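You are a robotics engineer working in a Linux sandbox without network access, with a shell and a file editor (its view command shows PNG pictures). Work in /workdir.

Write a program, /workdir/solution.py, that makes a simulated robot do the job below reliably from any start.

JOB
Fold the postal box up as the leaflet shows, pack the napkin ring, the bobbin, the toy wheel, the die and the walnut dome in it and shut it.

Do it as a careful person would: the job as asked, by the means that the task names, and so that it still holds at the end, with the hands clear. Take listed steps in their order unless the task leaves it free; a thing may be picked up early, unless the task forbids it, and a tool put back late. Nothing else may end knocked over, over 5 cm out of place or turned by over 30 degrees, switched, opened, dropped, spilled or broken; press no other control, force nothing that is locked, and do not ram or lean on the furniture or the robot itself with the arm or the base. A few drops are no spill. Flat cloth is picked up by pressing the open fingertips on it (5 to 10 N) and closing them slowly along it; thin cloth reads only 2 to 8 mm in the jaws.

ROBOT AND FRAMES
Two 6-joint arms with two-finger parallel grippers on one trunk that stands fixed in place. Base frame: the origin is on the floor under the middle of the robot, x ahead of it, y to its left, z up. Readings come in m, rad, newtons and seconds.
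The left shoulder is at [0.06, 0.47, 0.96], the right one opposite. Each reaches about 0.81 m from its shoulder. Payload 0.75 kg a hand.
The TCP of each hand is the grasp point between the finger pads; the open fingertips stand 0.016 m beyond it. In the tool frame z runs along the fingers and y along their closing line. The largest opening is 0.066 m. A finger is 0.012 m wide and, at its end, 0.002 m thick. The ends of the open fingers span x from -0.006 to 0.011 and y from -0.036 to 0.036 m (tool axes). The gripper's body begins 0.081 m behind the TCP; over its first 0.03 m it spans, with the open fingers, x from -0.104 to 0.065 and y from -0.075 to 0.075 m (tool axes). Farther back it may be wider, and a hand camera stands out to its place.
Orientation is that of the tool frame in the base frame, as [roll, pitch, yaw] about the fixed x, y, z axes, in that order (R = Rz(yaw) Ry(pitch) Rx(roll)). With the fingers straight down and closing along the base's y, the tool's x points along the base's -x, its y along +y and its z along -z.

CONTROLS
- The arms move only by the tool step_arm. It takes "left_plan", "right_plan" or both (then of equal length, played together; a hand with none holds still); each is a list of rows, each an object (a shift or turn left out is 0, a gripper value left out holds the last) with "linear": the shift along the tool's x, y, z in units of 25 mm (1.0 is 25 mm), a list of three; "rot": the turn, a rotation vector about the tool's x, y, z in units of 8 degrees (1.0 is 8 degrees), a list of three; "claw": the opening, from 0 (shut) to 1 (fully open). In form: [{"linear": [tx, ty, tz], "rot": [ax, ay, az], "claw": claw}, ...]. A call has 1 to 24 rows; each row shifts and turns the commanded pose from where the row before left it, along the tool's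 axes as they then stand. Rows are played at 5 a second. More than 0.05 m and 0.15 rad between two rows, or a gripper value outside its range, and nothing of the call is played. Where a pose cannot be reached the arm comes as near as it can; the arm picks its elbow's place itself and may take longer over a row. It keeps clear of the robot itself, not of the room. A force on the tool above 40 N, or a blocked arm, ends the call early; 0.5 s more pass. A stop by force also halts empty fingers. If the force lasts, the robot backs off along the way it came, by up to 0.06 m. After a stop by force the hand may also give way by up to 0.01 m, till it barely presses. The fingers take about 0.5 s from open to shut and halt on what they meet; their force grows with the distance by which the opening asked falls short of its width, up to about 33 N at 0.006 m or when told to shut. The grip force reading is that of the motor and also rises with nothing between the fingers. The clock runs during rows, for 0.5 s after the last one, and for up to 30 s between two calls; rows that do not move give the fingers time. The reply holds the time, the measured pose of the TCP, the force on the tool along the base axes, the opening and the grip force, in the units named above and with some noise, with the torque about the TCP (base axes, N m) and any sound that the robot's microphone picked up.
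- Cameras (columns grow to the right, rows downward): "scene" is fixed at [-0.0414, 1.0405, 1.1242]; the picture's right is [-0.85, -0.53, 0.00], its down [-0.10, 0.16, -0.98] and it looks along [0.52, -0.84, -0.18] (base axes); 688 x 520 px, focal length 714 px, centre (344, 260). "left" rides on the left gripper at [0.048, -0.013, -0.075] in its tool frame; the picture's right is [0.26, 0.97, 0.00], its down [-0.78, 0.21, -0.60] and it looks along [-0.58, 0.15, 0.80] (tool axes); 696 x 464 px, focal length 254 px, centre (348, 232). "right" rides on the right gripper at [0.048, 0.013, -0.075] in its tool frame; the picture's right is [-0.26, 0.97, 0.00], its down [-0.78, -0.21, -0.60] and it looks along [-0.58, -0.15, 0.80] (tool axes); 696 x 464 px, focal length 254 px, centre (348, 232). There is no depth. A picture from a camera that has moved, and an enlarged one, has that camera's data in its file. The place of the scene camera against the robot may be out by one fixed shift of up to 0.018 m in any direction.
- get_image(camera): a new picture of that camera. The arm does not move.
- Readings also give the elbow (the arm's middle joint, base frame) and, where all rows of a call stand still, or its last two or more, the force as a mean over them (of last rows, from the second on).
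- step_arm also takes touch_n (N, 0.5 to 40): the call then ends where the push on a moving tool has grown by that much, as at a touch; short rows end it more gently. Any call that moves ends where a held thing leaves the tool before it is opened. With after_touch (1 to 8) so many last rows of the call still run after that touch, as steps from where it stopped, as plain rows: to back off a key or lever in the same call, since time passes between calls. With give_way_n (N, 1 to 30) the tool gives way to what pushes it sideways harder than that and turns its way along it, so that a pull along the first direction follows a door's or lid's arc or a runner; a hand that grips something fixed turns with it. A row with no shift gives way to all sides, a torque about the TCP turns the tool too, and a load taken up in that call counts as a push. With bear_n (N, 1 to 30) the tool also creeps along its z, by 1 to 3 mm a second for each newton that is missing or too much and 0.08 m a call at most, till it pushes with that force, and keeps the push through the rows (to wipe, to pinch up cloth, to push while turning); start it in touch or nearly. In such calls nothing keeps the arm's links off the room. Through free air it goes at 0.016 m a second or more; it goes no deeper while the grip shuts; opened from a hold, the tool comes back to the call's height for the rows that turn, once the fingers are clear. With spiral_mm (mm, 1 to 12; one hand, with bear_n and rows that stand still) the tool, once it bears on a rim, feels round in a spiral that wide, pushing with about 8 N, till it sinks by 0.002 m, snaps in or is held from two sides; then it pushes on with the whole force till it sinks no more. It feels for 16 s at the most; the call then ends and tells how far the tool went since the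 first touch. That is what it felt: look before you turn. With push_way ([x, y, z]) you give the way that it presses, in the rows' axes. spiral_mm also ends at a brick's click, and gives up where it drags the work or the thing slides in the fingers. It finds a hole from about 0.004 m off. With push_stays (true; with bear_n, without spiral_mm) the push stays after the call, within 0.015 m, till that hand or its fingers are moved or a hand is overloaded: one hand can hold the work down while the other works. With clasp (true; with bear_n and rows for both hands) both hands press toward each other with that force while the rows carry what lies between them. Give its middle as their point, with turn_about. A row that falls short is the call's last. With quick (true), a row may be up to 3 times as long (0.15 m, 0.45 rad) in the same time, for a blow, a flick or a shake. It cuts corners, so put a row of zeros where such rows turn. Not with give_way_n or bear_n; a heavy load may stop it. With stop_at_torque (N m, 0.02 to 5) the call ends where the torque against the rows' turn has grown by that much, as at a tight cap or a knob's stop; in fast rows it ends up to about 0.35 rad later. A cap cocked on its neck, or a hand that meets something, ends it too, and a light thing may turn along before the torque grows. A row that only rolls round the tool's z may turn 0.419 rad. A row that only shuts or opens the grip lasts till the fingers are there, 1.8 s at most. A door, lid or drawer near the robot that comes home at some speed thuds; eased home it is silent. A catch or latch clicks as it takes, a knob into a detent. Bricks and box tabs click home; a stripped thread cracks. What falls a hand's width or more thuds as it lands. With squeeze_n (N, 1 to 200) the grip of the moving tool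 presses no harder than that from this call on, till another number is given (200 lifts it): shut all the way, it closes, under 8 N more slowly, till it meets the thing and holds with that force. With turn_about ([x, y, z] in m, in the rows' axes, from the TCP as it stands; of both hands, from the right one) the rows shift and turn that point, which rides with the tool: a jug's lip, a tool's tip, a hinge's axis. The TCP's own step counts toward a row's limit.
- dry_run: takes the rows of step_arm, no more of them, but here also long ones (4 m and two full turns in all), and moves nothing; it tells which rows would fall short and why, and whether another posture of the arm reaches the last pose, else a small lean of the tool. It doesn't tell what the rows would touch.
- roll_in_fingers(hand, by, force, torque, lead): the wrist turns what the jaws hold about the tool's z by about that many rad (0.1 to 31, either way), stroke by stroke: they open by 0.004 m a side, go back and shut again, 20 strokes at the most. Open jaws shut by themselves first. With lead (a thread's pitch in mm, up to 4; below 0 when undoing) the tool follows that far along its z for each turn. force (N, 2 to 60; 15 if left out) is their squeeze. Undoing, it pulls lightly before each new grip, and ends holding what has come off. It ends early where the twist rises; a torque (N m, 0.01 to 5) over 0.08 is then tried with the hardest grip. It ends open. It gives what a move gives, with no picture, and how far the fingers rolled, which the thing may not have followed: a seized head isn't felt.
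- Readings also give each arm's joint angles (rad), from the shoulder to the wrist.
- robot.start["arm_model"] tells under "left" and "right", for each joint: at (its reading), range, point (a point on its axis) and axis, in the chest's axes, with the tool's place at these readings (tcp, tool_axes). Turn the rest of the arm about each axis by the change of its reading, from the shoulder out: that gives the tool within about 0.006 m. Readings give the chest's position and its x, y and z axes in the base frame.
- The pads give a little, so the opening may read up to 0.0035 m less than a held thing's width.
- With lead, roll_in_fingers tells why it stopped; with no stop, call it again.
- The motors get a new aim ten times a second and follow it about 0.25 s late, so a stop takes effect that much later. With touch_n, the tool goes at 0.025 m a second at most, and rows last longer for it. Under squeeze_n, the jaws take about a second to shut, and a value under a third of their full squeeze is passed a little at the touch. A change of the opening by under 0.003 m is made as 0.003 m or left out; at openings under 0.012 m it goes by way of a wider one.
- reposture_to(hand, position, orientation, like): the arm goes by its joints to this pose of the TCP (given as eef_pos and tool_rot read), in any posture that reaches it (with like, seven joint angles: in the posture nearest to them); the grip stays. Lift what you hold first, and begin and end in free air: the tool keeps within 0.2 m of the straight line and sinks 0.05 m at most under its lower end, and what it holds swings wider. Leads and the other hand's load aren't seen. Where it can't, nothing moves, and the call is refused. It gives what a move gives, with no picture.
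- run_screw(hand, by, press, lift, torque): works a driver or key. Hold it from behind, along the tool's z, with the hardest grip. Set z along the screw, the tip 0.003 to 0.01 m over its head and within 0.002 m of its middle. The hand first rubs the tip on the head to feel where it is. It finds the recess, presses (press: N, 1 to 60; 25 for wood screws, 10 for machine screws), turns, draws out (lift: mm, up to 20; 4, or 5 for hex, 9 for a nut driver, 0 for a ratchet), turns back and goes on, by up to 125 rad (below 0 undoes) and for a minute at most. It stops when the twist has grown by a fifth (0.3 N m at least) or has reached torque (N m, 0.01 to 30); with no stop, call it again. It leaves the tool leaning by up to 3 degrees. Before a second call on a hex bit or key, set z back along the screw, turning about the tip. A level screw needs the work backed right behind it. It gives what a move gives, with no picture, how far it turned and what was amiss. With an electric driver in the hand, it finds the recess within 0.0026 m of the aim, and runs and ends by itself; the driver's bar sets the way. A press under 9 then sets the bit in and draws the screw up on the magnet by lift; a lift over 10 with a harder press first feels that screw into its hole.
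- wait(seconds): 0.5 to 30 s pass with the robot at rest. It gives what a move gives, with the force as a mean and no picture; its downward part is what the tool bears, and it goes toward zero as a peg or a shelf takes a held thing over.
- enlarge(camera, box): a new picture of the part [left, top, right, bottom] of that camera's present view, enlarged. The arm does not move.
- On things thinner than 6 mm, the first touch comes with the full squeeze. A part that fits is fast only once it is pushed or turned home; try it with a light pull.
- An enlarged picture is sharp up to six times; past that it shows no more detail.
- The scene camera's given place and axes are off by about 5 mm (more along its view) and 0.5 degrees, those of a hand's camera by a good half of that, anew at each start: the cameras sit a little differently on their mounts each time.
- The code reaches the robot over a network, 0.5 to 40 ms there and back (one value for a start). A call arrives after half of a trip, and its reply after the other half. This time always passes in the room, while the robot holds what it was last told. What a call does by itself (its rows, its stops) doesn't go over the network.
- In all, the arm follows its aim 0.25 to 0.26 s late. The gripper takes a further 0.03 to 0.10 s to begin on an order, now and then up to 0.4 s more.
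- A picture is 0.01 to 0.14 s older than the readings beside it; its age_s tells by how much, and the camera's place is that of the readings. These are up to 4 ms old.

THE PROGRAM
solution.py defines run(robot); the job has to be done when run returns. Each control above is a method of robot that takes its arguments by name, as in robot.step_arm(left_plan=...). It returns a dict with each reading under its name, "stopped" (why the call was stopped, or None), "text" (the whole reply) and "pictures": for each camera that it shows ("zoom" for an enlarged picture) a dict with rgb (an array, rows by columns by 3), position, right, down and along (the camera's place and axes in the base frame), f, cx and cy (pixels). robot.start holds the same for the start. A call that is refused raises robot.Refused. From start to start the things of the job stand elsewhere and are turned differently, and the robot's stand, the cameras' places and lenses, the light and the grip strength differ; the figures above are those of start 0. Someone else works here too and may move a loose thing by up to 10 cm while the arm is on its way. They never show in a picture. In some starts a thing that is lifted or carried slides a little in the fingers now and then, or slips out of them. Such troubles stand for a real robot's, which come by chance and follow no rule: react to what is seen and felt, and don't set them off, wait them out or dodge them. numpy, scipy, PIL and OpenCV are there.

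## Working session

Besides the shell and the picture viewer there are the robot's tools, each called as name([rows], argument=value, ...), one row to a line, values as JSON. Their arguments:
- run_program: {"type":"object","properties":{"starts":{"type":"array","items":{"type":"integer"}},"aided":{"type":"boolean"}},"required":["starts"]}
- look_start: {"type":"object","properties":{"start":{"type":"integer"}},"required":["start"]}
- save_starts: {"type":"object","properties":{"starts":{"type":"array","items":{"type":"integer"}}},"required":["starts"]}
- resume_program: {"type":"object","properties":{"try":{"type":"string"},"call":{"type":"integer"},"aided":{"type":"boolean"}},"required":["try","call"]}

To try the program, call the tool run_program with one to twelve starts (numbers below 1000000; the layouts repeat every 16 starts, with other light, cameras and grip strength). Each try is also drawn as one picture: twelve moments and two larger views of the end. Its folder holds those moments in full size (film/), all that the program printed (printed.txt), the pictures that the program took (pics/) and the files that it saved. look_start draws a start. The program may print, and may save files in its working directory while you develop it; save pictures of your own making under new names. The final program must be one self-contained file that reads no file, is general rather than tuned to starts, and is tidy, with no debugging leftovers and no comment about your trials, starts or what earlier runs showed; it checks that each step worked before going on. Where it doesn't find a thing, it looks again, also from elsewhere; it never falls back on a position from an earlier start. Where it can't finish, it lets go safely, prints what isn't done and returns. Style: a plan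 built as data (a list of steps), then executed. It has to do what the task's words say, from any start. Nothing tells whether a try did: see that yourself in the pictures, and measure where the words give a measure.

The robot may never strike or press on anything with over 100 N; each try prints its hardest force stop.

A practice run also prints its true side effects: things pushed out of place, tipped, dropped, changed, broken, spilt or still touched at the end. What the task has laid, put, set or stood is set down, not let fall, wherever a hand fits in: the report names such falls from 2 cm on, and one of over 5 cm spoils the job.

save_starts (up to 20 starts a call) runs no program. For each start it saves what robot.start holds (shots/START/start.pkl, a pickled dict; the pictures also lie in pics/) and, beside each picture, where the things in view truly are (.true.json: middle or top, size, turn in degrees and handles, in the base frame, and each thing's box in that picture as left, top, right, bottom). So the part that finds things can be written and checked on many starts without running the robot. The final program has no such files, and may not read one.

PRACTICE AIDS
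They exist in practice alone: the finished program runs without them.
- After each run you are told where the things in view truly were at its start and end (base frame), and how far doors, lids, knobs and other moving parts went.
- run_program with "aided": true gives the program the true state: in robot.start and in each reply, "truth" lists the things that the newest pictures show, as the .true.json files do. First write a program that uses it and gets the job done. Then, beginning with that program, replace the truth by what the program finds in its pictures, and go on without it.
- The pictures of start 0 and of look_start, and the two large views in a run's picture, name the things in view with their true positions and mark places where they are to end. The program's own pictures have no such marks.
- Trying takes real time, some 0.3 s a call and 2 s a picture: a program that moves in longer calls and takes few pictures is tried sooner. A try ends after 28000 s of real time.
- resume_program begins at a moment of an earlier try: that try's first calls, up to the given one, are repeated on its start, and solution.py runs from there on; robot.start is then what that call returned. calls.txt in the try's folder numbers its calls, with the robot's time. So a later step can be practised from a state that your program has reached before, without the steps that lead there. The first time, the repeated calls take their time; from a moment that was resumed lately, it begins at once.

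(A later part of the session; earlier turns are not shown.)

```bash
cd /workdir && cat src/l_plan.py src/m_run.py
```

```text
# ---------------------------------------------------------------- where the box has to lie for each step

ENOUGH = 0.15                                                   # the least score at which a way is taken


def fitness(way, hand, places, world, solids):
    """How well a hand can go a way with the box at each place; 1 is ample room in the joints and all round."""
    t, B = box_frame(places)
    fit = np.full(len(places), -1.0)
    wrists = placed(way.p - 0.2 * way.R[..., 2], t, B) - shoulder(hand)
    i = np.flatnonzero((wrists ** 2).sum(2).max(1) < 0.602 ** 2)
    if len(i):
        p, R = placed(way.p, t[i], B[i]), B[i, None] @ way.R
        q = inverse(hand, p, R)
        fit[i] = np.minimum(joint_margin(q) / 0.12, -distance(placed(way.support, t[i], B[i]), [world.table]).max(1) / 0.012)
        p, R, q, i = (part[fit[i] > 0] for part in (p, R, q, i))
    if len(i):
        gaps = np.minimum(distance(placed(way.outline, t[i], B[i]), solids).min(1),
                          distance(link_points(hand, q, p, R), solids).min((1, 2)) - 0.035)
        fit[i] = np.minimum(fit[i], gaps / 0.015)
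    return np.minimum(fit, 1.3) - way.cost


def best_ways(ways, places, world, solids):
    """For each place the best score, and the numbers of that way, of its hand and of the other hand's ways."""
    front = int(level(world.place[2]) @ (shoulder("right") - shoulder("left")) > 0)
    best, choice, known = np.full(len(places), -1.0), np.zeros((len(places), 4), int), {}
    for k in np.argsort([way.cost for way in ways]):
        way = ways[k]
        if not all(len(suit) for _, suit in way.helpers):
            continue
        for h in {None: (0, 1), "left": (0,), "right": (1,), "front": (front,), "back": (1 - front,)}[way.role]:
            i = np.flatnonzero(best < 1.3 - way.cost)
            score, picked = fitness(way, HANDS[h], places[i], world, solids), np.tile([k, h, 0, 0], (len(i), 1))
            for n, (holders, suit) in enumerate(way.helpers):
                if (h, n) not in known:
                    known[h, n] = np.array([fitness(other, HANDS[1 - h], places, world, solids) for other in holders])
                scores = known[h, n][suit][:, i]
                score, picked[:, 2 + n] = np.minimum(score, scores.max(0)) + 0.01 * score, suit[scores.argmax(0)]
            better = score > best[i]
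            best[i[better]], choice[i[better]] = score[better], picked[better]
    return best, choice


def chosen(ways, choice):
    way = ways[choice[0]]
    way.hand, way.holders = HANDS[choice[1]], [holders[k] for (holders, _), k in zip(way.helpers, choice[2:])]
    for holder in way.holders:
        holder.hand = HANDS[1 - choice[1]]
    return way


def card_points(angles):
    """Points along the card's cut edges and over its panels, box frame."""
    frames = panel_frames(angles)
    grid = np.array(list(product(np.arange(-320, 180, 30), np.arange(-120, 121, 30)))) * MM
    return np.vstack([edge_points(angles, slice(None, None, 6))[0]] + [
        grid[inside(PANELS[name]["poly"], grid)] @ R[:, :2].T + t for name, (R, t) in frames.items()])


def lying(stages, places, world):
    """How well the card lies at each place, at all these angles: clear of what stands round it, its base on the table."""
    t, B = box_frame(places)
    base = np.c_[PANELS["base"]["poly"], np.zeros(4)]
    pts = np.unique(np.vstack([card_points(angles) for angles in stages]).round(4), axis=0)
    return np.minimum(distance(placed(pts, t, B), world.fixed).min(1) / 0.012,
                      -distance(placed(base, t, B), [world.table]).max(1) / 0.01)


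def stages_of(step, angles):
    """The card's angles before a step, half way and after it."""
    after = step.result(angles)
    return [angles, {name: (angles[name] + after[name]) / 2 for name in angles}, after]


def low_points(angles, ways=()):
    """Where the card and the hands come as low as the things stand, box frame."""
    pts = np.vstack([card_points(angles), *(way.outline for way in ways)])
    return pts[pts[:, 2] < 0.042]


class Planner:
    """Chooses a place of the box for each step, gets it there, and clears the things out of its way."""

    def __init__(self, world):
        self.world, self.known, self.tables, self.reaches = world, {}, {}, {}
        self.passed_on, self.failed = set(), []
        centre, axes_of, half, _ = world.table

        def grid(margin, *steps):
            spans = (np.arange(margin - size, size - margin, step) for size, step in zip(half, steps))
            return centre[:2] + np.array(list(product(*spans))) @ axes_of[:2, :2].T

        square = np.arctan2(*axes_of[1::-1, 0])
        square += np.pi * (abs(wrap(square - world.place[2])) > np.pi / 2)
        headings = {round(wrap(square + a * DEG - world.place[2]) / (4 * DEG)) for a in (-10, 0, 10)} | {0}
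        places = np.array([(*spot, world.place[2] + k * 4 * DEG) for spot in grid(0.08, 0.02, 0.012) for k in headings])
        near = np.min([np.linalg.norm(places[:, :2] - shoulder(hand)[:2], axis=1) for hand in HANDS], 0) < 0.7
        self.places = places[near & (lying([dict.fromkeys(NAMES[1:], 90 * DEG)], places, world) > 0.5)]
        spots = grid(0.04, 0.02, 0.02)
        free = distance(np.c_[spots, np.full(len(spots), TABLE + 0.045)], world.fixed) > 0.045
        self.spots = spots[free & (np.linalg.norm(spots - world.place[:2] - 0.25 * level(square)[:2], axis=1) < 0.45)]

    def ways(self, step, angles):
        key = step, *(round(a / (6 * DEG)) for a in angles.values())
            self.known[key] = step.ways(angles)
            for way in self.known[key]:
                way.cost += sum(0.15 for failed, R in self.failed if failed is step and np.abs(way.R[1] - R).max() < 0.08)

    def distrust(self, step, way):
        """Prefer other ways to one that has failed."""
        self.failed.append((step, way.R[1]))
        self.known, self.tables = ({key: value for key, value in kept.items() if key[0] is not step}
                                   for kept in (self.known, self.tables))

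    def scores(self, step, angles, places, slack=0.0):
        """The step's ways, with the best score and the choice among them at each place."""
        ways, lies = self.ways(step, angles), lying(stages_of(step, angles), places, self.world) + slack
        score, choice = np.full(len(lies), -1.0), np.zeros((len(lies), 4), int)
        if isinstance(step, Pack):
            score = step.scores(self.world, ways, angles, places) if step.name in self.world.items else lies
        else:
            score[lies > 0], choice[lies > 0] = best_ways(ways, places[lies > 0], self.world, self.world.fixed)
        return ways, np.minimum(score, lies), choice

    def room_left(self, ways, choice, angles, places, names):
        """How far the card and the hand stay from each of these things, at each place."""
        t, B = box_frame(places)
        at = np.einsum("kni,nij->nkj", np.array([self.world.items[name] for name in names]).reshape(-1, 1, 3) - t, B)
        gaps = cKDTree(low_points(angles)[:, :2]).query(at[..., :2])[0]
        for k in np.unique(choice[:, 0]):
            pts, i = ways[k].outline[ways[k].outline[:, 2] < 0.042, :2], choice[:, 0] == k
            gaps[i] = np.minimum(gaps[i], cKDTree(pts).query(at[i, :, :2])[0])
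        return gaps

    def route(self, steps, stuck=(), drags=0):
        """For each step a place of the box, the way that suits there, the card's angles and the cost."""
        world, places, names = self.world, np.vstack([self.world.place, self.places]), list(self.world.items)
        moved = np.array(list(product((0, 1), repeat=len(names))), bool).reshape(2 ** len(names), -1)
        value = (0.4 * moved.sum(1) ** 2 + moved @ [50 * (name in stuck) for name in names])[:, None]
        last = np.zeros(1, int)
        angles, stages, stay, loaded = world.angles, [], True, bool(world.packed)
        for step in steps:
            key = step, *(at.tobytes() for at in world.items.values() if isinstance(step, Pack))
            if key not in self.tables:
                self.tables[key] = angles, *self.scores(step, angles, self.places)
            planned, ways, score, choice = self.tables[key]
            here = self.scores(step, planned if stages else angles, places[:1], 0.5) if stay else (ways, [-1], choice[:1])
            score, choice, stay = np.r_[here[1], score], np.vstack([here[2], choice]), here[1][0] > ENOUGH
            i = np.flatnonzero(score >= min(ENOUGH, score.max()))
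            cost = np.where(score[i] > ENOUGH, (1.3 - np.minimum(score[i], 1.3)) ** 3, 20)
            gaps = np.vstack([self.room_left(w, choice[k], angles, places[k], names) + slack
                              for w, k, slack in ((here[0], i[i == 0], 0.008), (ways, i[i > 0], 0))])
            apart = np.linalg.norm(places[last, None, :2] - places[i, :2], axis=2)
            spin = np.abs(wrap(places[last, None, 2] - places[i, 2]))
            moving = np.where(spin <= 1.8 * apart, 0.8 + 2 * apart + spin, 30) * (last[:, None] != i)
            moving *= 1 + loaded + max(drags - 1, 0) * (not stages)
            total = value[:, :, None].astype("f4") + moving.astype("f4")
            value = total.min(1) + cost + 40 * (~moved @ (gaps < 0.04).T)
            stages.append((i, total.argmin(1), cost, (here[0], ways), choice, angles))
            angles, last = step.result(angles), i
            if isinstance(step, Pack):
                moved, loaded = moved | (np.array(names) == step.name), True
        (subset, k), route = np.unravel_index(value.argmin(), value.shape), []
        for i, before, cost, ways, choice, angles in stages[::-1]:
            route.insert(0, (places[i[k]], ways[int(i[k] > 0)], choice[i[k]], angles, cost[k]))
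            k = before[subset, k]
        return route

    def taken(self, route):
        """The table's ground that the card and the low parts of the hands need along a route."""
        last = self.world.place
        pts = [placed(low_points(self.world.angles), *box_frame(last))]
        for place, ways, choice, angles, _ in route:
            pts.append(placed(low_points(angles, [ways[choice[0]]]), *box_frame(place)))
            between = np.linspace(last, place, int(np.linalg.norm((place - last)[:2]) / 0.03) + 2)[1:-1]
            pts += list(placed(low_points(angles), *box_frame(between)))
            last = place
        return cKDTree(np.vstack(pts)[:, :2])

    def reach(self, hand, lean):
        """How well a hand, at a lean, can hold a thing on each spot of the bare table."""
        if (hand, lean) not in self.reaches:
            p, R = holding("walnut dome", self.spots, lean, YAWS)
            score = np.minimum(joint_margin(inverse(hand, p, R)[..., None, :]) / 0.12, 1.3)
            i, j = np.nonzero(score > 0)
            score[i, j] = np.minimum(score[i, j], distance(placed(CORNERS, p[i, j], R[j]), self.world.fixed).min(1) / 0.02)
            self.reaches[hand, lean] = score.max(1) - (lean / 75) ** 2
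        return self.reaches[hand, lean]

    def free_spots(self, name, ground):
        others = np.array([at[:2] for other, at in self.world.items.items() if other != name] + [(9, 9)])
        return (np.linalg.norm(self.spots[:, None] - others, axis=2).min(1) > 0.068) & (ground.query(self.spots)[0] > 0.048)

    def stand(self, name, merit, onward):
        """Stand a thing on the spot of the highest merit that it can be brought to and taken on from."""
        world, best = self.world, (0, None)
        options, was = picks(world, name), world.items[name]
        can = np.max([np.minimum(score.max(), self.reach(*key)) for key, (score, _) in options.items()] + [0 * merit], 0)
        merit = np.where((can > 0) & (merit > 0), merit + np.minimum(can, 0.6), 0) - np.linalg.norm(self.spots - was[:2], axis=1)
        for k in np.argsort(-merit)[:40]:
            choice = merit[k] > 0 and best[0] < 0.5 and transport(world, name, options, self.spots[k])
            if choice:
                world.items[name] = np.r_[self.spots[k], choice[4]]
                best = max(best, (min(choice[0], onward()), k), key=lambda option: option[0])
                world.items[name] = was
        return best[1] is not None and carry(world, name, self.spots[best[1]])

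    def park(self, name, route, packing):
        """Stand a thing off a route's ground, best where it is handy for packing, or else where the other hand can take it."""
        def easily():
            now = max((score.max() - abs(lean) / 150 for (_, lean), (score, _) in picks(self.world, name).items()), default=0)
            return max(now / 5, min(now, self.scores(packing[0], packing[1][3], packing[1][0][None])[1][0]))

        ground = self.taken(route)
        keys, free = list(product(HANDS, LEANS)), self.free_spots(name, ground)
        handy = np.max([self.reach(*key) - abs(key[1]) / 100 for key in keys], 0) * free
        if self.stand(name, handy, easily):
            return True
        if name in self.passed_on:
            return False
        self.passed_on.add(name)
        tried = picks(self.world, name)
        onward = np.max([np.minimum(self.reach(*key), np.minimum(self.reach(*key), handy).max())
                         for key in keys if key not in tried] + [0 * handy], 0)
        return self.stand(name, onward * self.free_spots(name, self.taken([])), easily)

    def bring_nearer(self, name, to):
        """Stand a thing where a hand can take it on to a place in the box."""
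        def onward():
            return (transport(world, name, picks(world, name), to, floor) or [0])[0]

        world, floor = self.world, TABLE + 2 * HALF
        merit = np.max([np.minimum(self.reach(hand, lean), hold_scores(
            world, hand, name, to, lean, YAWS, ITEMS[name][0] * MM + 0.008, floor).max()) for hand, lean in product(HANDS, LEANS)], 0)
        self.stand(name, merit * self.free_spots(name, self.taken([])), onward)

    def drag(self, to):
        """Press both fingertips on the card and slide it to a place, or as far that way as one hand can."""
        world, ways = self.world, []
        start, walls = world.place.copy(), panel_solids(world.angles, 5 * MM)
        held = [item_solid(name, np.r_[world.point_in_box(np.r_[at[:2], 0])[:2]], HALF) for name, at in world.packed.items()]
        spots = [(u, v) for u in (0, 35, -35) for v in (0, 35, -35)]
        if bend(world.angles, "back wall") < 3:
            spots += [(-180, 0), (-240, 0)]
        for (u, v), yaw, lean, opening in product(spots, range(0, 360, 45), (0, 15, -15, 30, -30, 42, -42), (56, 8)):
            if opening > 8 or held:
                R = axes(-UP, level(yaw * DEG)) @ turn(Y_ * lean * DEG)
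                at = np.array([u, v, 1.5 + 4.8 * abs(sin(lean))]) * MM
                pose = at - R @ TIP, R, opening * MM
                tips = [at * [1, 1, 0] + s * R[:, 1] * opening * MM / 2 for s in (1, -1)]
                way = Way([raised(pose, 0.06), pose], (lean / 60) ** 2 + np.hypot(u + 40, v) / 900 + (opening < 56) / 4, tips)
                if way.room(walls, walls + held) > 0:
                    ways.append(way)
        across = world.table[1][:2, 1]
        sideways = np.r_[across * ((to - start)[:2] @ across), 0]
        for corner in (to, start + sideways, to - sideways):
            path = np.linspace(start, corner, 7)
            lies = lying([world.angles], path, world)
            if lies.min() > min(lies[0], lies[-1], 0.6) - 0.2 and np.linalg.norm((corner - start)[:2]) > 0.01:
                break
        else:
            path = np.linspace(start, to, 7)
        solids = world.fixed + [item_solid(*item) for item in world.items.items()]
        scores = np.array([[np.minimum.accumulate(fitness(way, hand, path, world, solids)) for hand in HANDS] for way in ways])
        if not ways or scores[..., 1].max() <= ENOUGH:
            raise Failed("no hand can slide the box")
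        merit = np.where(scores > ENOUGH, scores + np.arange(7), -1)[..., 1:]
        k, h, far = np.unravel_index(merit.argmax(), merit.shape)
        self.slide(ways[k], world.arms[HANDS[h]], path[far + 1])

    def slide(self, way, arm, end):
        world, start = self.world, self.world.place.copy()
        world.rest(HANDS[arm.hand == "left"])
        world.travel(arm.hand, world.to_base(way.pose(0)))
        world.look(arm.hand)
        if np.linalg.norm((world.place - start)[:2]) > 0.025:
            return
        start = world.place.copy()
        pose = world.to_base(way.pose(1))
        arm.move([raised(pose, 10 * MM)], step=12 * MM, free=True)
        arm.move([pose], step=4 * MM, rest=0)
        arm.bear(pose, 12)
        first, length = arm.tip(), np.linalg.norm((end - start)[:2])
        pull = np.r_[unit((end - start)[:2]), 0] * 4
        for part in np.array_split(np.linspace(start, end, int(length / 0.01) + 5)[1:], int(length / 0.06) + 1):
            arm.press([(t + B @ way.p[1], B @ way.R[1]) for t, B in zip(*box_frame(part))], 12, step=14 * MM, shove=pull)
            note(world, arm, "drag")
        share = (arm.tip() - first)[:2] @ (end - start)[:2] / length ** 2
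        p, R = arm.pose()
        arm.move([(p + UP * 0.015, R), (p + UP * 0.08, R, OPEN)], step=15 * MM)
        world.shift(start + (end - start) * np.clip(share, 0, 1.1))
        world.disturbed(4 * MM + 0.05 * length, 3 * DEG)
        world.inspect(arm.hand)

    def prepare(self, steps):
        """Make the first of these steps possible, and give the way to do it."""
        world, stuck, drags = self.world, set(), 0
        for _ in range(16):
            route = self.route(steps, stuck, drags)
            if not drags and (route[0][0] != world.place).any():            # go by the card's angles as they have turned out
                self.tables = {key: table for key, table in self.tables.items()
                               if key[0] is not steps[0] or table[1] is self.ways(steps[0], world.angles)}
                route = self.route(steps, stuck)
            place, ways, choice, _, cost = route[0]
            report(world, route)
            if cost > 10:
                raise Failed("there is no place for the box where the hands can do this")
            now, moving = self.taken(route[:1]), (place != world.place).any()
            in_way = [name for name, at in world.items.items() if now.query(at[:2])[0] < 0.03 + 0.008 * moving
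                      and name not in stuck and (moving or not isinstance(steps[0], Pack))]
            if in_way:
                in_way.sort(key=lambda name: -max((score.max() for score, _ in picks(world, name).values()), default=0))
                packing = {step.name: (step, stage) for step, stage in zip(steps, route) if isinstance(step, Pack)}
                stuck = set() if any(self.park(name, route, packing[name]) for name in in_way) else stuck | set(in_way)
            elif moving:
                self.drag(place)
                drags += 1
            else:
                return chosen(ways, choice)
        raise Failed("the box could not be brought into place")


# ---------------------------------------------------------------- the job

def make_plan():
    plan = [Fold(f"{side} side", *angles) for side in ("right", "left") for angles in ((24, 30), (55, 68), (84, 89, True))]
    plan += [Ear(f"{side} {end} ear") for end in ("front", "back") for side in ("right", "left")]
    plan += [Fold("inner wall", 16, 21), Bend("inner wall", 40, 54), Fold("inner wall", 74, 84, True)]
    plan += [Bend("front wall", 13, 21), Lock()]
    plan += [Fold(f"{side} lid wing", *angles) for side in ("right", "left") for angles in ((50, 68), (88, 94, True))]
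    plan += [Fold("lid flap", 25, 54, True), Fold("lid flap", 50, 56, True)]
    return plan + [Lift(), Raise(), *map(Pack, ITEMS), Shut(), Home()]


def let_go(world):
    """After a mishap: take the weight off, open the fingers and lift the hands clear, a pinning hand last."""
    for arm in sorted(world.arms.values(), key=lambda arm: abs(arm.width - 4 * MM) < MM):
        p, R = arm.pose()
        if arm.load or arm.tip()[2] > TABLE + 0.1 and world.gaps(arm.hand, p[None], R[None], arm.width)[0] > 0.01:
            continue
        back = unit(UP - R[:, 2])
        try:
            arm.opening = arm.width if arm.squeeze < 5 else arm.opening
            arm.move([(p + UP * 4 * MM, R)])
            arm.grip(min(OPEN, arm.width + 0.014 * (arm.squeeze > 2)), squeeze_n=200)
            arm.move([(p + back * 0.03, R), (p + back * 0.05 + UP * 0.035, R)], step=12 * MM)
        except (Failed, world.robot.Refused):
            with suppress(Failed, world.robot.Refused):
                arm.grip(min(OPEN, arm.width + 0.014 * (arm.squeeze > 2)), squeeze_n=200)
                arm.swing(arm.q - [0, 0.2, 0, 0, 0, 0])


def take_stock(world, step):
    """Find out anew how the box and the things lie."""
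    let_go(world)
    world.disturbed(15 * MM, 6 * DEG)
    near, far = sorted(HANDS, key=lambda hand: np.linalg.norm(world.arms[hand].tip()[:2] - world.place[:2]))
    world.rest(far)
    world.inspect(near, step.panels)
    if world.items:
        find_items(world, list(world.items))


def carry_out(world, planner, steps):
    """Do the first of these steps, and try again till the pictures show it done."""
    step, tries, unsure = steps[0], 0.0, False
    while unsure or not step.done(world):
        if tries >= step.tries + unsure:
            raise Failed(f"could not {step.what}")
        way = None
        try:
            if unsure:
                take_stock(world, step)
                unsure = False
                continue
            way = planner.prepare(steps)
            if way.role is None:
                world.rest(HANDS[way.hand == "left"])
            step.do(world, way, *[planner] * isinstance(step, Pack))
            tries += 1
        except (Failed, world.robot.Refused) as trouble:
            print(f"Trying to {step.what}: {trouble}.")
            tries, unsure = tries + getattr(trouble, "weight", 1), True
            if way and not isinstance(trouble, Moved):
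                planner.distrust(step, way)


def run(robot):
    world, plan = World(robot), make_plan()
    try:
        survey(world)
        planner = Planner(world)
        while plan:
            carry_out(world, planner, plan)
            del plan[0]
        print("The box is folded, packed and shut.")
    except (Failed, robot.Refused) as trouble:
        print(f"Giving up: {trouble}. Not done: {'; '.join(step.what for step in plan)}.")
        let_go(world)
    for hand in HANDS:
        with suppress(Failed, robot.Refused):
            world.rest(hand)
```

```bash
cd /workdir && cat src/j_two.py
```

```text
# ---------------------------------------------------------------- steps for two hands
# The card springs back harder than the box is heavy, so one hand pins the box while the other works.

def pins(spots, solids, for_fingers, sides=range(0, 360, 30)):
    """Ways to pin the box with shut fingertips at one of these points (mm), leaning to one of these sides."""
    ways = []
    for spot, lean, side, yaw in product(spots, (0, 12, 22, 32, 41), sides, range(0, 360, 90)):
        if lean or side < sides[0] + 70:
            at = np.array(spot) * MM + UP * 4.8 * MM * sin(lean)
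            pose = tool_at(at, leaning(lean * DEG, level(side * DEG)), level((side + yaw) * DEG), 0, 4 * MM)
            way = Way([raised(pose, 0.06), pose], (lean / 60) ** 2, [at * [1, 1, 0]])
            if way.room(solids, for_fingers) > 0:
                ways.append(way)
    return ways


def take_places(world, way, pose, force):
    """Bring the working hand to its first pose and pin the box with the other."""
    holder = way.holders[0]
    above = world.to_base(holder.pose(0))
    if world.crowded(way.hand, pose) and world.crowded(holder.hand, above):
        world.rest(holder.hand)
    elif world.crowded(way.hand, pose):
        world.travel(holder.hand, above)
    world.travel(way.hand, pose)
    pin(world, holder, force)


def pin(world, way, force):
    arm = world.arms[way.hand]
    world.travel(arm.hand, world.to_base(way.pose(0)))
    world.look(arm.hand)
    pose = world.to_base(way.pose(1))
    arm.move([raised(pose, 10 * MM)], step=12 * MM, free=True)
    arm.settle(*raised(pose, 7 * MM)[:2], tries=1)
    arm.move([pose], step=4 * MM, rest=0)
    arm.bear(pose, force)
    arm.eased = 0
    note(world, arm, "pin")
    if arm.force[2] < 0.5 * force or arm.pose()[0][2] < pose[0][2] - 8 * MM:
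        raise Failed("the box is not pinned")


def unpin(world, way):
    """Lift the pinning hand and draw it away from the other."""
    arm = world.arms[way.hand]
    p, R = arm.pose(arm.goal)
    away = unit(unit((p - arm.other.pose()[0]) * [1, 1, 0]) + 0.5 * unit((shoulder(arm.hand) - p) * [1, 1, 0]))
    for far in (1, 0.5, 0):
        poses = [(p + UP * up + away * out * far, R) for up, out in ((0.015, 0), (0.06, 0.02), (0.075, 0.07))]
        ps = np.array([at for at, _ in poses])
        if joint_margin(arm.joints_for(ps, R)) > 0 and distance(placed(BODY, ps[1:], R), world.fixed).min() > 0.018:
            break
    arm.move(poses, step=20 * MM)


class Ear:
    """Take an ear by its faces and swing it in about its upright crease, then pinch it against the side wall."""

    tries = 3
    PEAK = 171

    def __init__(self, name):
        self.name, self.side = name, name.split()[0] + " side"
        self.what, self.panels = f"turn the {name} in", [self.side, name]
        self.u, self.v = 1 if "front" in name else -1, 1 if "right" in name else -1

    def done(self, world):
        return bend(world.angles, self.name) > 80

    def result(self, angles):
        return bent(angles, self.name, 88)

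    def gripping(self, flip, lean, side, angle, lift=0.0, opening=0.0):
        E, t = panel_frames({self.side: side * DEG, self.name: angle * DEG})[self.name]
        R = axes(E @ (0, -self.v, 0), flip * E[:, 2]) @ turn(Y_ * lean * DEG)
        return E @ (self.u * 117, self.v * 105.5, 0) * MM + t - R @ TIP + UP * lift * MM, R, opening * MM

    def pinching(self, flip, lean, angle, lift=0.0):
        """One finger behind the ear, which is at this angle, and the other outside the side wall."""
        frames = panel_frames({self.side: 85 * DEG, self.name: angle * DEG})
        (E, t), (wall, origin) = frames[self.name], frames[self.side]
        R = axes(wall @ (0, -self.v, 0), flip * wall[:, 2]) @ turn(Y_ * lean * DEG)
        finger = (finger_points(flip, (0, 20 / cos(lean))) - TIP) @ R.T @ E
        at = E @ (np.array([self.u * 111, self.v * 102.5, -1.5]) * MM - (finger[:, 0].mean(), 0, finger[:, 2].max())) + t
        opening = (at - origin) @ wall[:, 2] + np.interp(angle, (40, 80, 110, 150, 165), (30, 14, 7, 5, 1.5)) * MM
        return at - R @ (TIP + Y_ * flip * opening / 2) + UP * lift * MM, R, opening

    def leaving(self, flip, lean, opening, lift=0.0):
        """The outer finger keeps the side wall upright while the inner lets the ear go."""
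        p, R, gap = self.pinching(flip, lean, self.PEAK, lift)
        return p + R[:, 1] * flip * (opening * MM - gap + 3 * MM) / 2, R, opening * MM

    def ways(self, angles):
        spots = [(-40 * self.u, 0, 1.5), (165 * self.u, -50 * self.v, 1.5), (-170 if self.u > 0 else -250, 0, 1.5)]
        solids, ways = panel_solids(angles, 8 * MM), []
        holders = pins(spots, solids, panel_solids(angles, 4 * MM))
        before = np.array([holder.support[0, 0] > 0.083 * self.u for holder in holders])
        for *grip, role in product((1, -1), (0, 11, -11, 22, -22), ("front", "back")):
            way = Way([self.gripping(*grip, 87, -13, 45, 38), *(self.gripping(*grip, 87, a) for a in (-13, 20, 55, 90, 122)),
                       *(self.pinching(*grip, *at) for at in ((40, 30), (90,), (self.PEAK,))), self.leaving(*grip, 62, 45)],
                      (grip[1] / 45) ** 2, [(0.066 * self.u, 0.053 * self.v, 0)], grip=grip)
            if way.room(solids) > 0:
                ways.append(way.held_by(role, holders, allowed=before == (role == "back")))
        return ways

    def do(self, world, way):
        arm = world.arms[way.hand]
        take_places(world, way, world.to_base(self.gripping(*way.grip, 87, -13, 45, 38)), 22)
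        world.look(arm.hand, self.panels)
        if bend(world.angles, self.name) < 50:
            self.swing(world, arm, way.grip)
        self.pinch(world, arm, way.grip)
        unpin(world, way.holders[0])
        world.angles = self.result(world.angles)
        world.disturbed()
        world.inspect(arm.hand, self.panels)

    def swing(self, world, arm, grip):
        def at(*figures):
            return world.to_base(self.gripping(*grip, *figures))

        rest, start = bend(world.angles, self.side), bend(world.angles, self.name)
        side = np.clip(rest, 84, 87)
        arm.move([at(rest, start, 23, 38)], free=True)
        arm.move([at(rest, start, 0, 38)], free=True)
        arm.grip(0, squeeze_n=200)
        note(world, arm, "grip")
        if not 0.8 * MM < arm.width < 4.5 * MM:
            raise Failed("the ear is not in the fingers")
        arc = np.r_[np.linspace(start, 122, 18)[1:], np.linspace(122, 66, 8)[1:]]
        arm.move([at(side, a, 1) for a in arc], spin=8.3 * DEG, step=12 * MM, rest=0)
        arm.grip(24 * MM)
        arm.move([at(side, 66, 30, 24)], step=12 * MM, rest=0)
        world.angles = bent(world.angles, self.name, 60)

    def pinch(self, world, arm, grip):
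        def at(*figures):
            return world.to_base(self.pinching(*grip, *figures))

        arm.move([at(38, 27)], spin=8 * DEG, step=10 * MM, free=True, squeeze_n=200)
        arm.move([at(38)], free=True)
        for arc in ((50, 65, 80, 95), (110, 125, 140), (152, 162, self.PEAK)):
            arm.move([at(a) for a in arc], step=8 * MM)
            note(world, arm, f"ear {arc[-1]}", 2)
            if np.linalg.norm(arm.pose(arm.goal)[0] - arm.pose()[0]) > 16 * MM:
                raise Failed("the ear does not go round")
        arm.move([world.to_base(self.leaving(*grip, 62))], step=4 * MM)
        arm.move([world.to_base(self.leaving(*grip, 62, 45))], step=10 * MM)


FRONT = ["front wall", "wall top", "inner wall"]


def front_profile(front, top, inner):
    """Where the front wall, the wall's top and the inner wall end, outwards and upwards from the front crease."""
    slopes = np.cumsum([front, top, inner])
    return np.cumsum(np.c_[cos(slopes), sin(slopes)] * [[43], [7], [40]], 0)


def wedging(jaws, tilt, opening, edge):
    """Poses that bring the outer fingertip round a raised edge and behind it."""
    along, off = np.array([-sin(tilt), cos(tilt)]), np.array([cos(tilt), sin(tilt)])
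    return [jaws.outer(tilt, opening, *np.maximum(edge + a * along + b * off, (-99, 1)))
            for a, b in ((52, 13), (14, 13), (-6, 13), (-19, 1.5))]


def wedge(world, arm, poses):
    """Go through the poses that wedging gives, from the first one on."""
    _, near, beside, behind = map(world.to_base, poses)
    arm.move([near], step=8 * MM, free=True)
    arm.settle(*near[:2], tries=1)
    arm.move([beside, behind], step=4 * MM)
    note(world, arm, "wedged", 2)


class Bend:
    """Take the inner wall by its faces and lead it round, so that it or the front wall stays bent."""

    tries, panels = 3, FRONT

    def __init__(self, name, least, aim):
        self.name, self.least, self.aim, self.what = name, least, aim, f"bend the {name} to {least} degrees"

    def done(self, world):
        return bend(world.angles, self.name) >= self.least

    def result(self, angles):
        return bent(angles, self.name, self.aim)

    @staticmethod
    def held(jaws, front, slope, opening=0.0, up=-20.0):
        """The hold with the front wall and the inner wall at these slopes, and the tips so far from its edge."""
        edge = front_profile(front, 10, slope - front - 10)[-1]
        at = edge + up * np.array([cos(slope), sin(slope)]) + opening / 2 * np.array([sin(slope), -cos(slope)])
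        return jaws.outer(slope - 90, opening, *at)

    def course(self, angles, most):
        """The two walls' slopes as the hand takes hold, at the most, and as it lets go."""
        front, fold = bend(angles, "front wall"), bend(angles, "inner wall")
        if self.name == "inner wall":
            return (0, max(front + fold, 45)), (0, most), (0, springs_back(self.name, most))
        return (front, front + fold), (50, most), (self.aim, min(most, self.aim + fold))

    @staticmethod
    def approach(jaws, angles):
        slopes = [angles[name] / DEG for name in FRONT]
        return wedging(jaws, max(sum(slopes), 45) - 90, 36, front_profile(*slopes)[-1])

    def ways(self, angles):
        solids, ways = panel_solids(angles, 8 * MM, FRONT), []
        holders = pins([(-25, 0, 1.5), (-60, 0, 1.5)], solids, panel_solids(angles, 4 * MM))
        for most, along, flip, lean in product((120, 108), (0, 15, -15), (1, -1), range(-27, 28, 9)):
            jaws = Jaws("front wall", angles, along, flip, lean)
            down, (first, far, last) = self.approach(jaws, angles), self.course(angles, most)
            way = Way([down[0], down[-1], *(self.held(jaws, *at) for at in np.linspace(first, far, 3)),
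                       self.held(jaws, *last, 26, 30)], (lean / 50) ** 2 + abs(along) / 200 + (120 - most) / 80,
                      [jaws.at + jaws.out * 0.045 * (self.name == "inner wall")], jaws=jaws, most=most)
            if way.room(solids) > 0:
                ways.append(way.held_by("front", holders))
        return ways

    def do(self, world, way):
        arm, jaws = world.arms[way.hand], way.jaws
        take_places(world, way, world.to_base(self.approach(jaws, world.angles)[0]), 25)
        world.look(arm.hand, self.panels)
        wedge(world, arm, self.approach(jaws, world.angles))
        first, far, last = self.course(world.angles, way.most)
        arm.move([world.to_base(self.held(jaws, *first, 6))], step=4 * MM)
        arm.grip(0, squeeze_n=200)
        note(world, arm, "grip", 2)
        if not 0.8 * MM < arm.width < 5.5 * MM:
            raise Failed("the inner wall is not in the fingers")
        shove = level(world.place[2]) * 4 - UP * 16 if self.name == "inner wall" else (UP - level(world.place[2])) * 2
        for start, end, force in ((first, far, shove), (far, last, 0 * shove)):
            slopes = np.linspace(start, end, int(np.abs(np.subtract(end, start)).max() / 5) + 2)
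            arm.play([(arm.joints_for(*world.to_base(self.held(jaws, *at))[:2]), 0.0, 0, 0, force) for at in slopes])
            note(world, arm, f"led {end}", 2)
        arm.grip(26 * MM)
        arm.move([world.to_base(self.held(jaws, *last, 26, 30))], step=12 * MM)
        unpin(world, way.holders[0])
        world.angles = bent(world.angles, self.name, last[self.name == "inner wall"])
        world.disturbed()
        world.inspect(arm.hand, self.panels)


class Lock:
    """Sweep the front wall up with the outer fingertip and roll the inner wall over the ears with the inner."""

    tries, panels = 4, FRONT
    what = "lock the front wall"
    clicked = False

    def done(self, world):
        return self.clicked or bend(world.angles, "front wall") > 82 and bend(world.angles, "inner wall") > 166

    def result(self, angles):
        return {**angles, **dict.fromkeys([*FRONT, "right front ear", "left front ear"], 90 * DEG)}

    @staticmethod
    def approach(jaws, angles, tilt):
        corners = front_profile(*(angles[name] / DEG for name in FRONT))[:2]
        return wedging(jaws, tilt, 66, corners.mean(0) + (1.5, 0))

    @staticmethod
    def swept(jaws, tilt, angle):
        return jaws.outer(tilt, 66, 28 * cos(angle) + 1.5 * sin(angle), 28 * sin(angle))

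    @staticmethod
    def hooked(jaws, tilt, angle):
        """The pose that holds the front wall upright and the inner wall at an angle to it."""
        top = np.interp(angle, (60, 140, 180), (22, 52, 90))
        out, up = -7 * sin(top) - 30 * sin(angle) + 1.5 * cos(angle), 43 + 7 * cos(top) + 30 * cos(angle) + 1.5 * sin(angle)
        tilt = np.clip(np.arctan2(28 - up, 2.5 - out) / DEG, tilt, 5)
        return jaws.inner(tilt, (2.5 - out) / cos(tilt), out, up)

    def ways(self, angles):
        solids, ways = panel_solids(angles, 8 * MM, FRONT), []
        holders = pins([(0, 0, 1.5), (-20, 0, 1.5)], solids, panel_solids(angles, 4 * MM))
        pressers = pins([(83.2, v, 47.5) for v in (-62, 62)], solids, (), (90, 115, 245, 270))
        pressers = [way for way in pressers if abs(way.R[0, 1, 1]) > 0.6]       # the tips' width lies across the ridge
        for tilt, along, flip, lean in product((-45, -37), (0, 22, -22), (1, -1), range(-36, 37, 9)):
            jaws = Jaws("front wall", angles, along, flip, lean)
            down, roll = self.approach(jaws, angles, tilt), [self.hooked(jaws, tilt, a) for a in (72, 105, 135, 178)]
            way = Way([down[0], *down[2:], self.swept(jaws, tilt, 87), *roll, raised(roll[-1], 0.06)],
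                      (lean / 55) ** 2 + (tilt + 45) / 40 + abs(along) / 300, [jaws.at], jaws=jaws, tilt=tilt)
            if way.room(solids) > 0:
                ways.append(way.held_by("front", holders, slice(6)).held_by("front", pressers, slice(7, 8)))
        return ways

    def do(self, world, way):
        arm, jaws, (holder, presser) = world.arms[way.hand], way.jaws, way.holders
        take_places(world, way, world.to_base(self.approach(jaws, world.angles, way.tilt)[0]), 25)
        world.look(arm.hand, self.panels)
        inwards = -box_frame(world.place)[1] @ jaws.out
        self.raise_wall(world, arm, way, inwards)
        start, arm.clicked = bend(world.angles, "inner wall"), False
< truncated lines 300-348 >
...to_base(presser.pose(1)), 32, shares=(1,))
                    note(world, arm.other, "more")
        if arm.clicked:
            arm.grip(26 * MM)
        unpin(world, presser)
        arm.grip(26 * MM if arm.clicked else OPEN)


def lid_height(angles):
    """How high the lid's end is, mm."""
    return crease("lid flap", angles)[0][2] / MM


class Lift:
    """Take the lid by its flap and lift it, pulled taut, till its end stays off the table."""

    tries = 3
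    what = "lift the lid"
    panels = ["back wall", "lid", "lid flap"]

    def done(self, world):
        return lid_height(world.angles) > 32

    def result(self, angles):
        return {**angles, "back wall": 18 * DEG}

    @staticmethod
    def pose(angles, back, along, flip, lean, out=15.0, opening=0.0):
        """The hold on the flap: as the lid lies, or with the lid straight and the back wall at an angle."""
        E, t = panel_frames(angles if back is None else {**angles, "back wall": back * DEG, "lid": 0.0})["lid flap"]
        R = axes(E[:, 0], flip * E[:, 2]) @ turn(Y_ * lean * DEG)
        return E @ (-292.4 - out, along, 0) * MM + t - R @ TIP, R, opening * MM

    def ways(self, angles):
        solids = panel_solids(angles, 8 * MM)
        holders, ways = pins([(-25, 0, 1.5), (0, 0, 1.5)], solids, panel_solids(angles, 4 * MM)), []
        for top, along, flip, lean in product((60, 50), (0, 25, -25), (1, -1), (0, 12, -12, 24, -24)):
            grip = along, flip, lean
            way = Way([self.pose(angles, None, *grip, 65, 30), *(self.pose(angles, b, *grip) for b in (None, 25, top)),
                       self.pose(angles, top / 2 - 3, *grip, 65, 30)],
                      (lean / 45) ** 2 + abs(along) / 200 + (60 - top) / 50, [(-0.08, 0, 0)], grip=grip, top=top)
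            if way.room(solids) > 0:
                ways.append(way.held_by("back", holders))
        return ways

    def do(self, world, way):
        arm = world.arms[way.hand]

        def at(back, *more):
            return world.to_base(self.pose(world.angles, back, *way.grip, *more))

        take_places(world, way, at(None, 65, 30), 25)
        world.look(arm.hand, ["lid flap"])
        arm.move([at(None, 42, 30)], free=True)
        arm.move([at(None, 15, 30)], free=True)
        arm.grip(0, squeeze_n=200)
        note(world, arm, "grip", 2)
        if not 0.8 * MM < arm.width < 4.5 * MM:
            raise Failed("the flap is not in the fingers")
        rest, B = springs_back("back wall", way.top - 12), box_frame(world.place)[1]
        up = np.linspace(np.arcsin(lid_height(world.angles) / 206) / DEG, way.top, 16)[1:]
        for part, pull in ((up[:9], 9), (up[9:], 9), (np.linspace(way.top, rest, 7)[1:], 0)):
            arm.play([(arm.joints_for(*at(back)[:2]), 0.0, 0, 0, B @ (-cos(back), 0, sin(back)) * pull) for back in part])
            note(world, arm, f"lid {part[-1]:.0f}", 2)
        arm.grip(30 * MM)
        arm.move([at(rest, 65, 30)], step=12 * MM)
        unpin(world, way.holders[0])
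        world.angles = {**world.angles, "back wall": rest * DEG}
        world.disturbed()
        world.inspect(arm.hand, self.panels)


class Raise:
    """Push the lid from behind with shut fingertips till the back wall stands."""

    tries = 3
    what = "raise the back wall"
    panels = ["back wall", "lid"]

    def done(self, world):
        return lid_height(world.angles) > 75 and bend(world.angles, "back wall") > 22

    def result(self, angles):
        return {**angles, "back wall": 34 * DEG, "lid": 0.0}

    @staticmethod
    def pose(back, lid, flip, side, lean, off=0.0):
        """The pose that holds the lid at these angles, or stays so many mm behind it."""
        E, t = panel_frames({"back wall": back * DEG, "lid": lid * DEG})["lid"]
        slope, inset = min(lean - (11.5 if flip < 0 else 20), 90 - back - lid), np.interp(back + lid, (100, 140), (28, 95))
        at = E @ (-292.4, 0, -1.5) * MM + t + (inset * np.array([sin(slope), 0, -cos(slope)]) - off * X_) * MM
        R = turn(X_ * side * DEG) @ axes(leaning(lean * DEG, -X_), flip * Y_)
        return at - R @ (TIP - X_ * flip * 4.8 * MM), R, 6 * MM

    @staticmethod
    def course(angles):
        """The back wall's and the lid's angles along the way."""
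        back, lid = bend(angles, "back wall"), bend(angles, "lid")
        return np.linspace((back, lid), (88, max(lid, 11) + 10 * (lid > 20)), int((88 - back) / 5) + 2)

    def swings(self, angles, course, leans):
        """The hand's figures, poses and cost for each way to push the lid along a course."""
        for hand in product((1, -1), (0, 15, -15, 28, -28), leans):
            first = self.pose(*course[0], *hand, 32)
            poses = [raised(first, 0.05), first, *(self.pose(*step, *hand) for step in course[::-4][::-1])]
            yield hand, poses, (hand[1] / 55) ** 2 + (hand[2] < leans[0]) * 0.15 + (hand[0] > 0) * 0.1

    @staticmethod
    def passed(angles, course):
        return [solid for back, lid in course[::-4]
                for solid in panel_solids({**angles, "back wall": back * DEG, "lid": lid * DEG}, 10 * MM)]

    def ways(self, angles):
        course, solids = self.course(angles), panel_solids(angles, 6 * MM)
        holders = pins([(0, 0, 1.5), (25, 0, 1.5)], self.passed(angles, course), panel_solids(angles, 4 * MM))
        ways = [Way(poses, cost, [(-0.08, 0, 0), (0.08, 0, 0)], figures=hand)
                for hand, poses, cost in self.swings(angles, course, (34, 24))]
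        return [way.held_by("back", holders) for way in ways if way.room(solids) > 0]

    def push(self, world, way):
        """Pin the box and push the lid along its course. Gives the hand's poses as a function, and the last angles."""
        arm = world.arms[way.hand]

        def at(step, off=0.0):
            return world.to_base(self.pose(*step, *way.figures, off))

        course = self.course(world.angles)
        take_places(world, way, raised(at(course[0], 32), 0.05), 22)
        arm.move([at(course[0], 32)], step=10 * MM, free=True)
        for part in np.array_split(course, 2):
            arm.move([at(step) for step in part], step=16 * MM, rest=0)
            note(world, arm, f"swing {part[-1].round()}", 2)
        return at, course[-1]

    def do(self, world, way):
        arm, (at, last) = world.arms[way.hand], self.push(world, way)
        back = np.linspace(last, (42, 0), 9)[1:]
        arm.move([at(step) for step in back] + [at(back[-1], 15), raised(at(back[-1], 15), 0.05)], step=20 * MM)
        unpin(world, way.holders[0])
        world.angles = self.result(world.angles)
        world.disturbed()
        world.inspect(arm.hand, self.panels)


class Shut(Raise):
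    """Lay the lid over, brace the box from behind, and tuck the flap in. Its spring is what holds the lid."""

    what = "shut the lid"
    LEVEL = np.linspace((88, 48), (88, 70), 6)[1:]              # the lid's way on once the box is no longer pinned

    def done(self, world):
        return lid_height(world.angles) < 76

    def result(self, angles):
        return {**angles, **dict.fromkeys(["back wall", "lid", "lid flap"], 90 * DEG)}

    @staticmethod
    def laid(angles):
        """Whether the lid has been laid over before. Pushed again, it would bring its wings down behind the ears."""
        return bend(angles, "lid") > 27

    def course(self, angles):
        rising = Raise.course(angles)
        if self.laid(angles):
            return rising * [1, 0] + [0, bend(angles, "lid")]
        return np.vstack([rising, np.linspace(rising[-1], (88, 48), 8)[1:]])

    @staticmethod
    def bracing(flip, side, behind=0.0, up=0.0):
        """One fingertip on the table and the other at the back wall."""
        R = turn(X_ * side * DEG) @ axes(leaning(32 * DEG, -X_), flip * np.array([cos(32), 0, sin(32)]))
        at = np.array([-138.5 - behind, 0, up - 1.5 + 4.8 * abs(sin(side))]) * MM
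        at[1] -= 0.056 * flip * R[1, 1]
        return at - R @ (TIP - Y_ * flip * 0.028), R, 0.056

    @staticmethod
    def tucking(flip, lean, slope, beyond, off=0.0, dip=22.6, opening=52):
        """One fingertip on the lid, which has this slope, and the other before the flap, so far beyond its crease."""
        E, t = panel_frames({"back wall": 88 * DEG, "lid": (92 - slope) * DEG})["lid"]
        R = axes(E @ (sin(dip), 0, cos(dip)), flip * E @ (-cos(dip), 0, sin(dip))) @ turn(Y_ * lean * DEG)
        at = E @ (-244.4 - beyond, 0, -1.5 - off - 4.8 * abs(sin(lean))) * MM + t
        return at - R @ (TIP - Y_ * flip * opening * MM / 2), R, opening * MM

    @staticmethod
    def landing(slope, off=0.0):
        """The figures for tucking with which the hand stands upright over the lid."""
        return slope, 30, off, slope + 0.6, np.interp(slope, (22, 45), (52, 66))

    def ways(self, angles):
        course, solids, ways = self.course(angles), panel_solids(self.result(angles), 6 * MM), []
        holders = pins([(83.2, v, 44.5) for v in (0, 35, -35)], self.passed(angles, course),
                       panel_solids(angles, 4 * MM, FRONT + NAMES[1:7]))
        first = self.landing(92 - course[-1, 1] if self.laid(angles) else 22, 4)
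        tuckers = [Way([raised(self.tucking(*hand, *first), 0.04),
                        *(self.tucking(*hand, *at) for at in ((17, -5), (9, -5), (0, -5, 0, -6, 66), (17, 29)))],
                       (hand[1] / 55) ** 2, [(0.08, 0, 0)], figures=hand)
                   for hand in product((1, -1), range(-30, 31, 10))]
        for (hand, poses, cost), flip in product(self.swings(angles, course, (32,)), (1, -1)):
            n, brace = len(poses), (flip, hand[1] * 0.7)
            poses = [*poses, self.pose(*self.LEVEL[-1], *hand), self.bracing(*brace, 15, 50), self.bracing(*brace)]
            if self.laid(angles):
                n, poses = 3, [self.bracing(*brace, 35, 50), self.bracing(*brace, 35), poses[-1]]
            way = Way(poses, cost, [(-0.14, 0, 0), (0.08, 0, 0)], figures=hand, brace=brace)
            if way.room(solids) > 0:
                ways.append(way.held_by("back", holders, slice(n)).held_by("back", tuckers, slice(min(n, len(poses) - 1), None)))
        return ways

    def do(self, world, way):
        arm, (holder, tucker), laid = world.arms[way.hand], way.holders, self.laid(world.angles)

        def tucking(*figures):
            return world.to_base(self.tucking(*tucker.figures, *figures))

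        if laid:
            take_places(world, way, world.to_base(way.pose(0)), 22)
            self.brace(world, arm, way, 35)
            unpin(world, holder)
        else:
            at, _ = self.push(world, way)
            unpin(world, holder)
            arm.move([at(step) for step in self.LEVEL], step=6 * MM)
            note(world, arm, "level", 2)
        world.angles = {**world.angles, "back wall": 88 * DEG, "lid": world.angles["lid"] if laid else 70 * DEG}
        world.disturbed(3 * MM, DEG)
        slope = 92 - bend(world.angles, "lid")
        world.travel(tucker.hand, raised(tucking(*self.landing(slope, 4)), 0.04))
        world.look(tucker.hand, ["lid", "lid flap"])
        arm.other.move([raised(tucking(*self.landing(slope, 4)), 0.01)], step=10 * MM, free=True)
        arm.other.move([*(tucking(*self.landing(s)) for s in np.linspace(slope, 22, 5)), tucking(17, 29)], step=6 * MM)
        note(world, arm.other, "on lid", 2)
        world.angles["lid"] = 75 * DEG
        if not laid:
            (p, R), forwards = arm.pose(arm.goal), level(world.place[2])
            arm.move([(p + UP * 0.015 - forwards * 0.008, R), (p + UP * 0.03 - forwards * 0.07, R)], step=12 * MM)
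            arm.swing(arm.joints_for(*world.to_base(self.bracing(*way.brace, 15, 50))[:2]), 0.056)
            self.brace(world, arm, way, 12)
        self.tuck(world, arm.other, tucking, tucker.figures[0])
        p, R = arm.pose()
        arm.move([(p + UP * 0.006, R), (p + UP * 0.07 - level(world.place[2]) * 0.03, R)], step=12 * MM)
        p, R = arm.other.pose()
        arm.other.move([(p + UP * 0.02, R)], step=3 * MM)
        note(world, arm.other, "off", 2)
        arm.other.move([(p + UP * 0.05 + level(world.place[2]) * 0.02, R)], step=8 * MM)
        world.angles = self.result(world.angles)
        world.disturbed()
        world.inspect(tucker.hand, self.panels)

    def brace(self, world, arm, way, behind):
        def at(*figures):
            return world.to_base(self.bracing(*way.brace, *figures))

        arm.move([at(behind, 7)], step=10 * MM, free=True)
        arm.settle(*at(behind - 10, 6)[:2], tries=1)
        arm.move([at(2, 6), at()], step=3 * MM, rest=0)
        arm.bear(at(), 24, -way.brace[0])
        note(world, arm, "braced", 2)
        world.shift(world.place + level(world.place[2]) * (world.point_in_box(arm.tip(way.brace[0]))[0] + 0.0895))

    @staticmethod
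    def tuck(world, arm, at, finger):
        back = -level(world.place[2])
        for beyond, force in (((24, 18, 13), 1), ((9, 5), 4), ((1, -2), 6), ((-5,), 7)):
            arm.trace([at(17, b) for b in beyond], finger, back * force - UP * 1.5, most=9)
            note(world, arm, f"tuck {beyond[-1]}")
        arm.insist(at(17, -5), finger, back * 7 - UP * 1.5)
        note(world, arm, "tucked", 2)
        for slopes in ((15, 13, 11), (9,)):
            arm.trace([at(slope, -5) for slope in slopes], finger, back * 7 - UP * 1.5, most=9)
        arm.insist(at(9, -5), finger, back * 7 - UP * 1.5)
        note(world, arm, "entered", 2)
        arm.trim = np.zeros(6)
        arm.trace([at(9, -5, 0, dip, opening) for dip, opening in ((21, 56), (18, 61), (14, 66), (9, 66), (4, 66))],
                  -finger, -UP * 2, most=4)
        note(world, arm, "clear", 2)
        for slopes in ((7, 5, 3), (2, 1)):
            arm.trace([at(slope, -5, 0, slope - 6, 66) for slope in slopes], -finger, -UP * 5, most=6)
        arm.insist(at(1, -5, 0, -5, 66), -finger, -UP * 5)
        note(world, arm, "home", 2)


class Home:
    """Press the lid down till it is flush with the walls."""

    tries = 3
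    what = "press the lid home"
    panels = ["back wall", "lid"]

    def done(self, world):
        return lid_height(world.angles) < 49

    def result(self, angles):
        return {**angles, "back wall": 90 * DEG, "lid": 90 * DEG}

    def ways(self, angles):
        return pins([(40, v, 42.5) for v in (0, 25, -25)], panel_solids(angles, 8 * MM), ())

    def do(self, world, way):
        arm = world.arms[way.hand]
        world.travel(arm.hand, world.to_base(way.pose(0)))
        pose = world.to_base(way.pose(1))
        arm.settle(*raised(pose, 38 * MM)[:2], tries=1)
        for heights in (range(32, 7, -4), (6, 3, 0)):
            arm.trace([raised(pose, up * MM) for up in heights], 0, -UP * 4, most=6)
        arm.insist(pose, 0, -UP * 4)
        note(world, arm, "home", 2)
        arm.move([raised(pose, 0.02), raised(pose, 0.06)])
        world.angles = self.result(world.angles)
        world.disturbed(2 * MM, DEG)
        world.inspect(arm.hand, self.panels)
```

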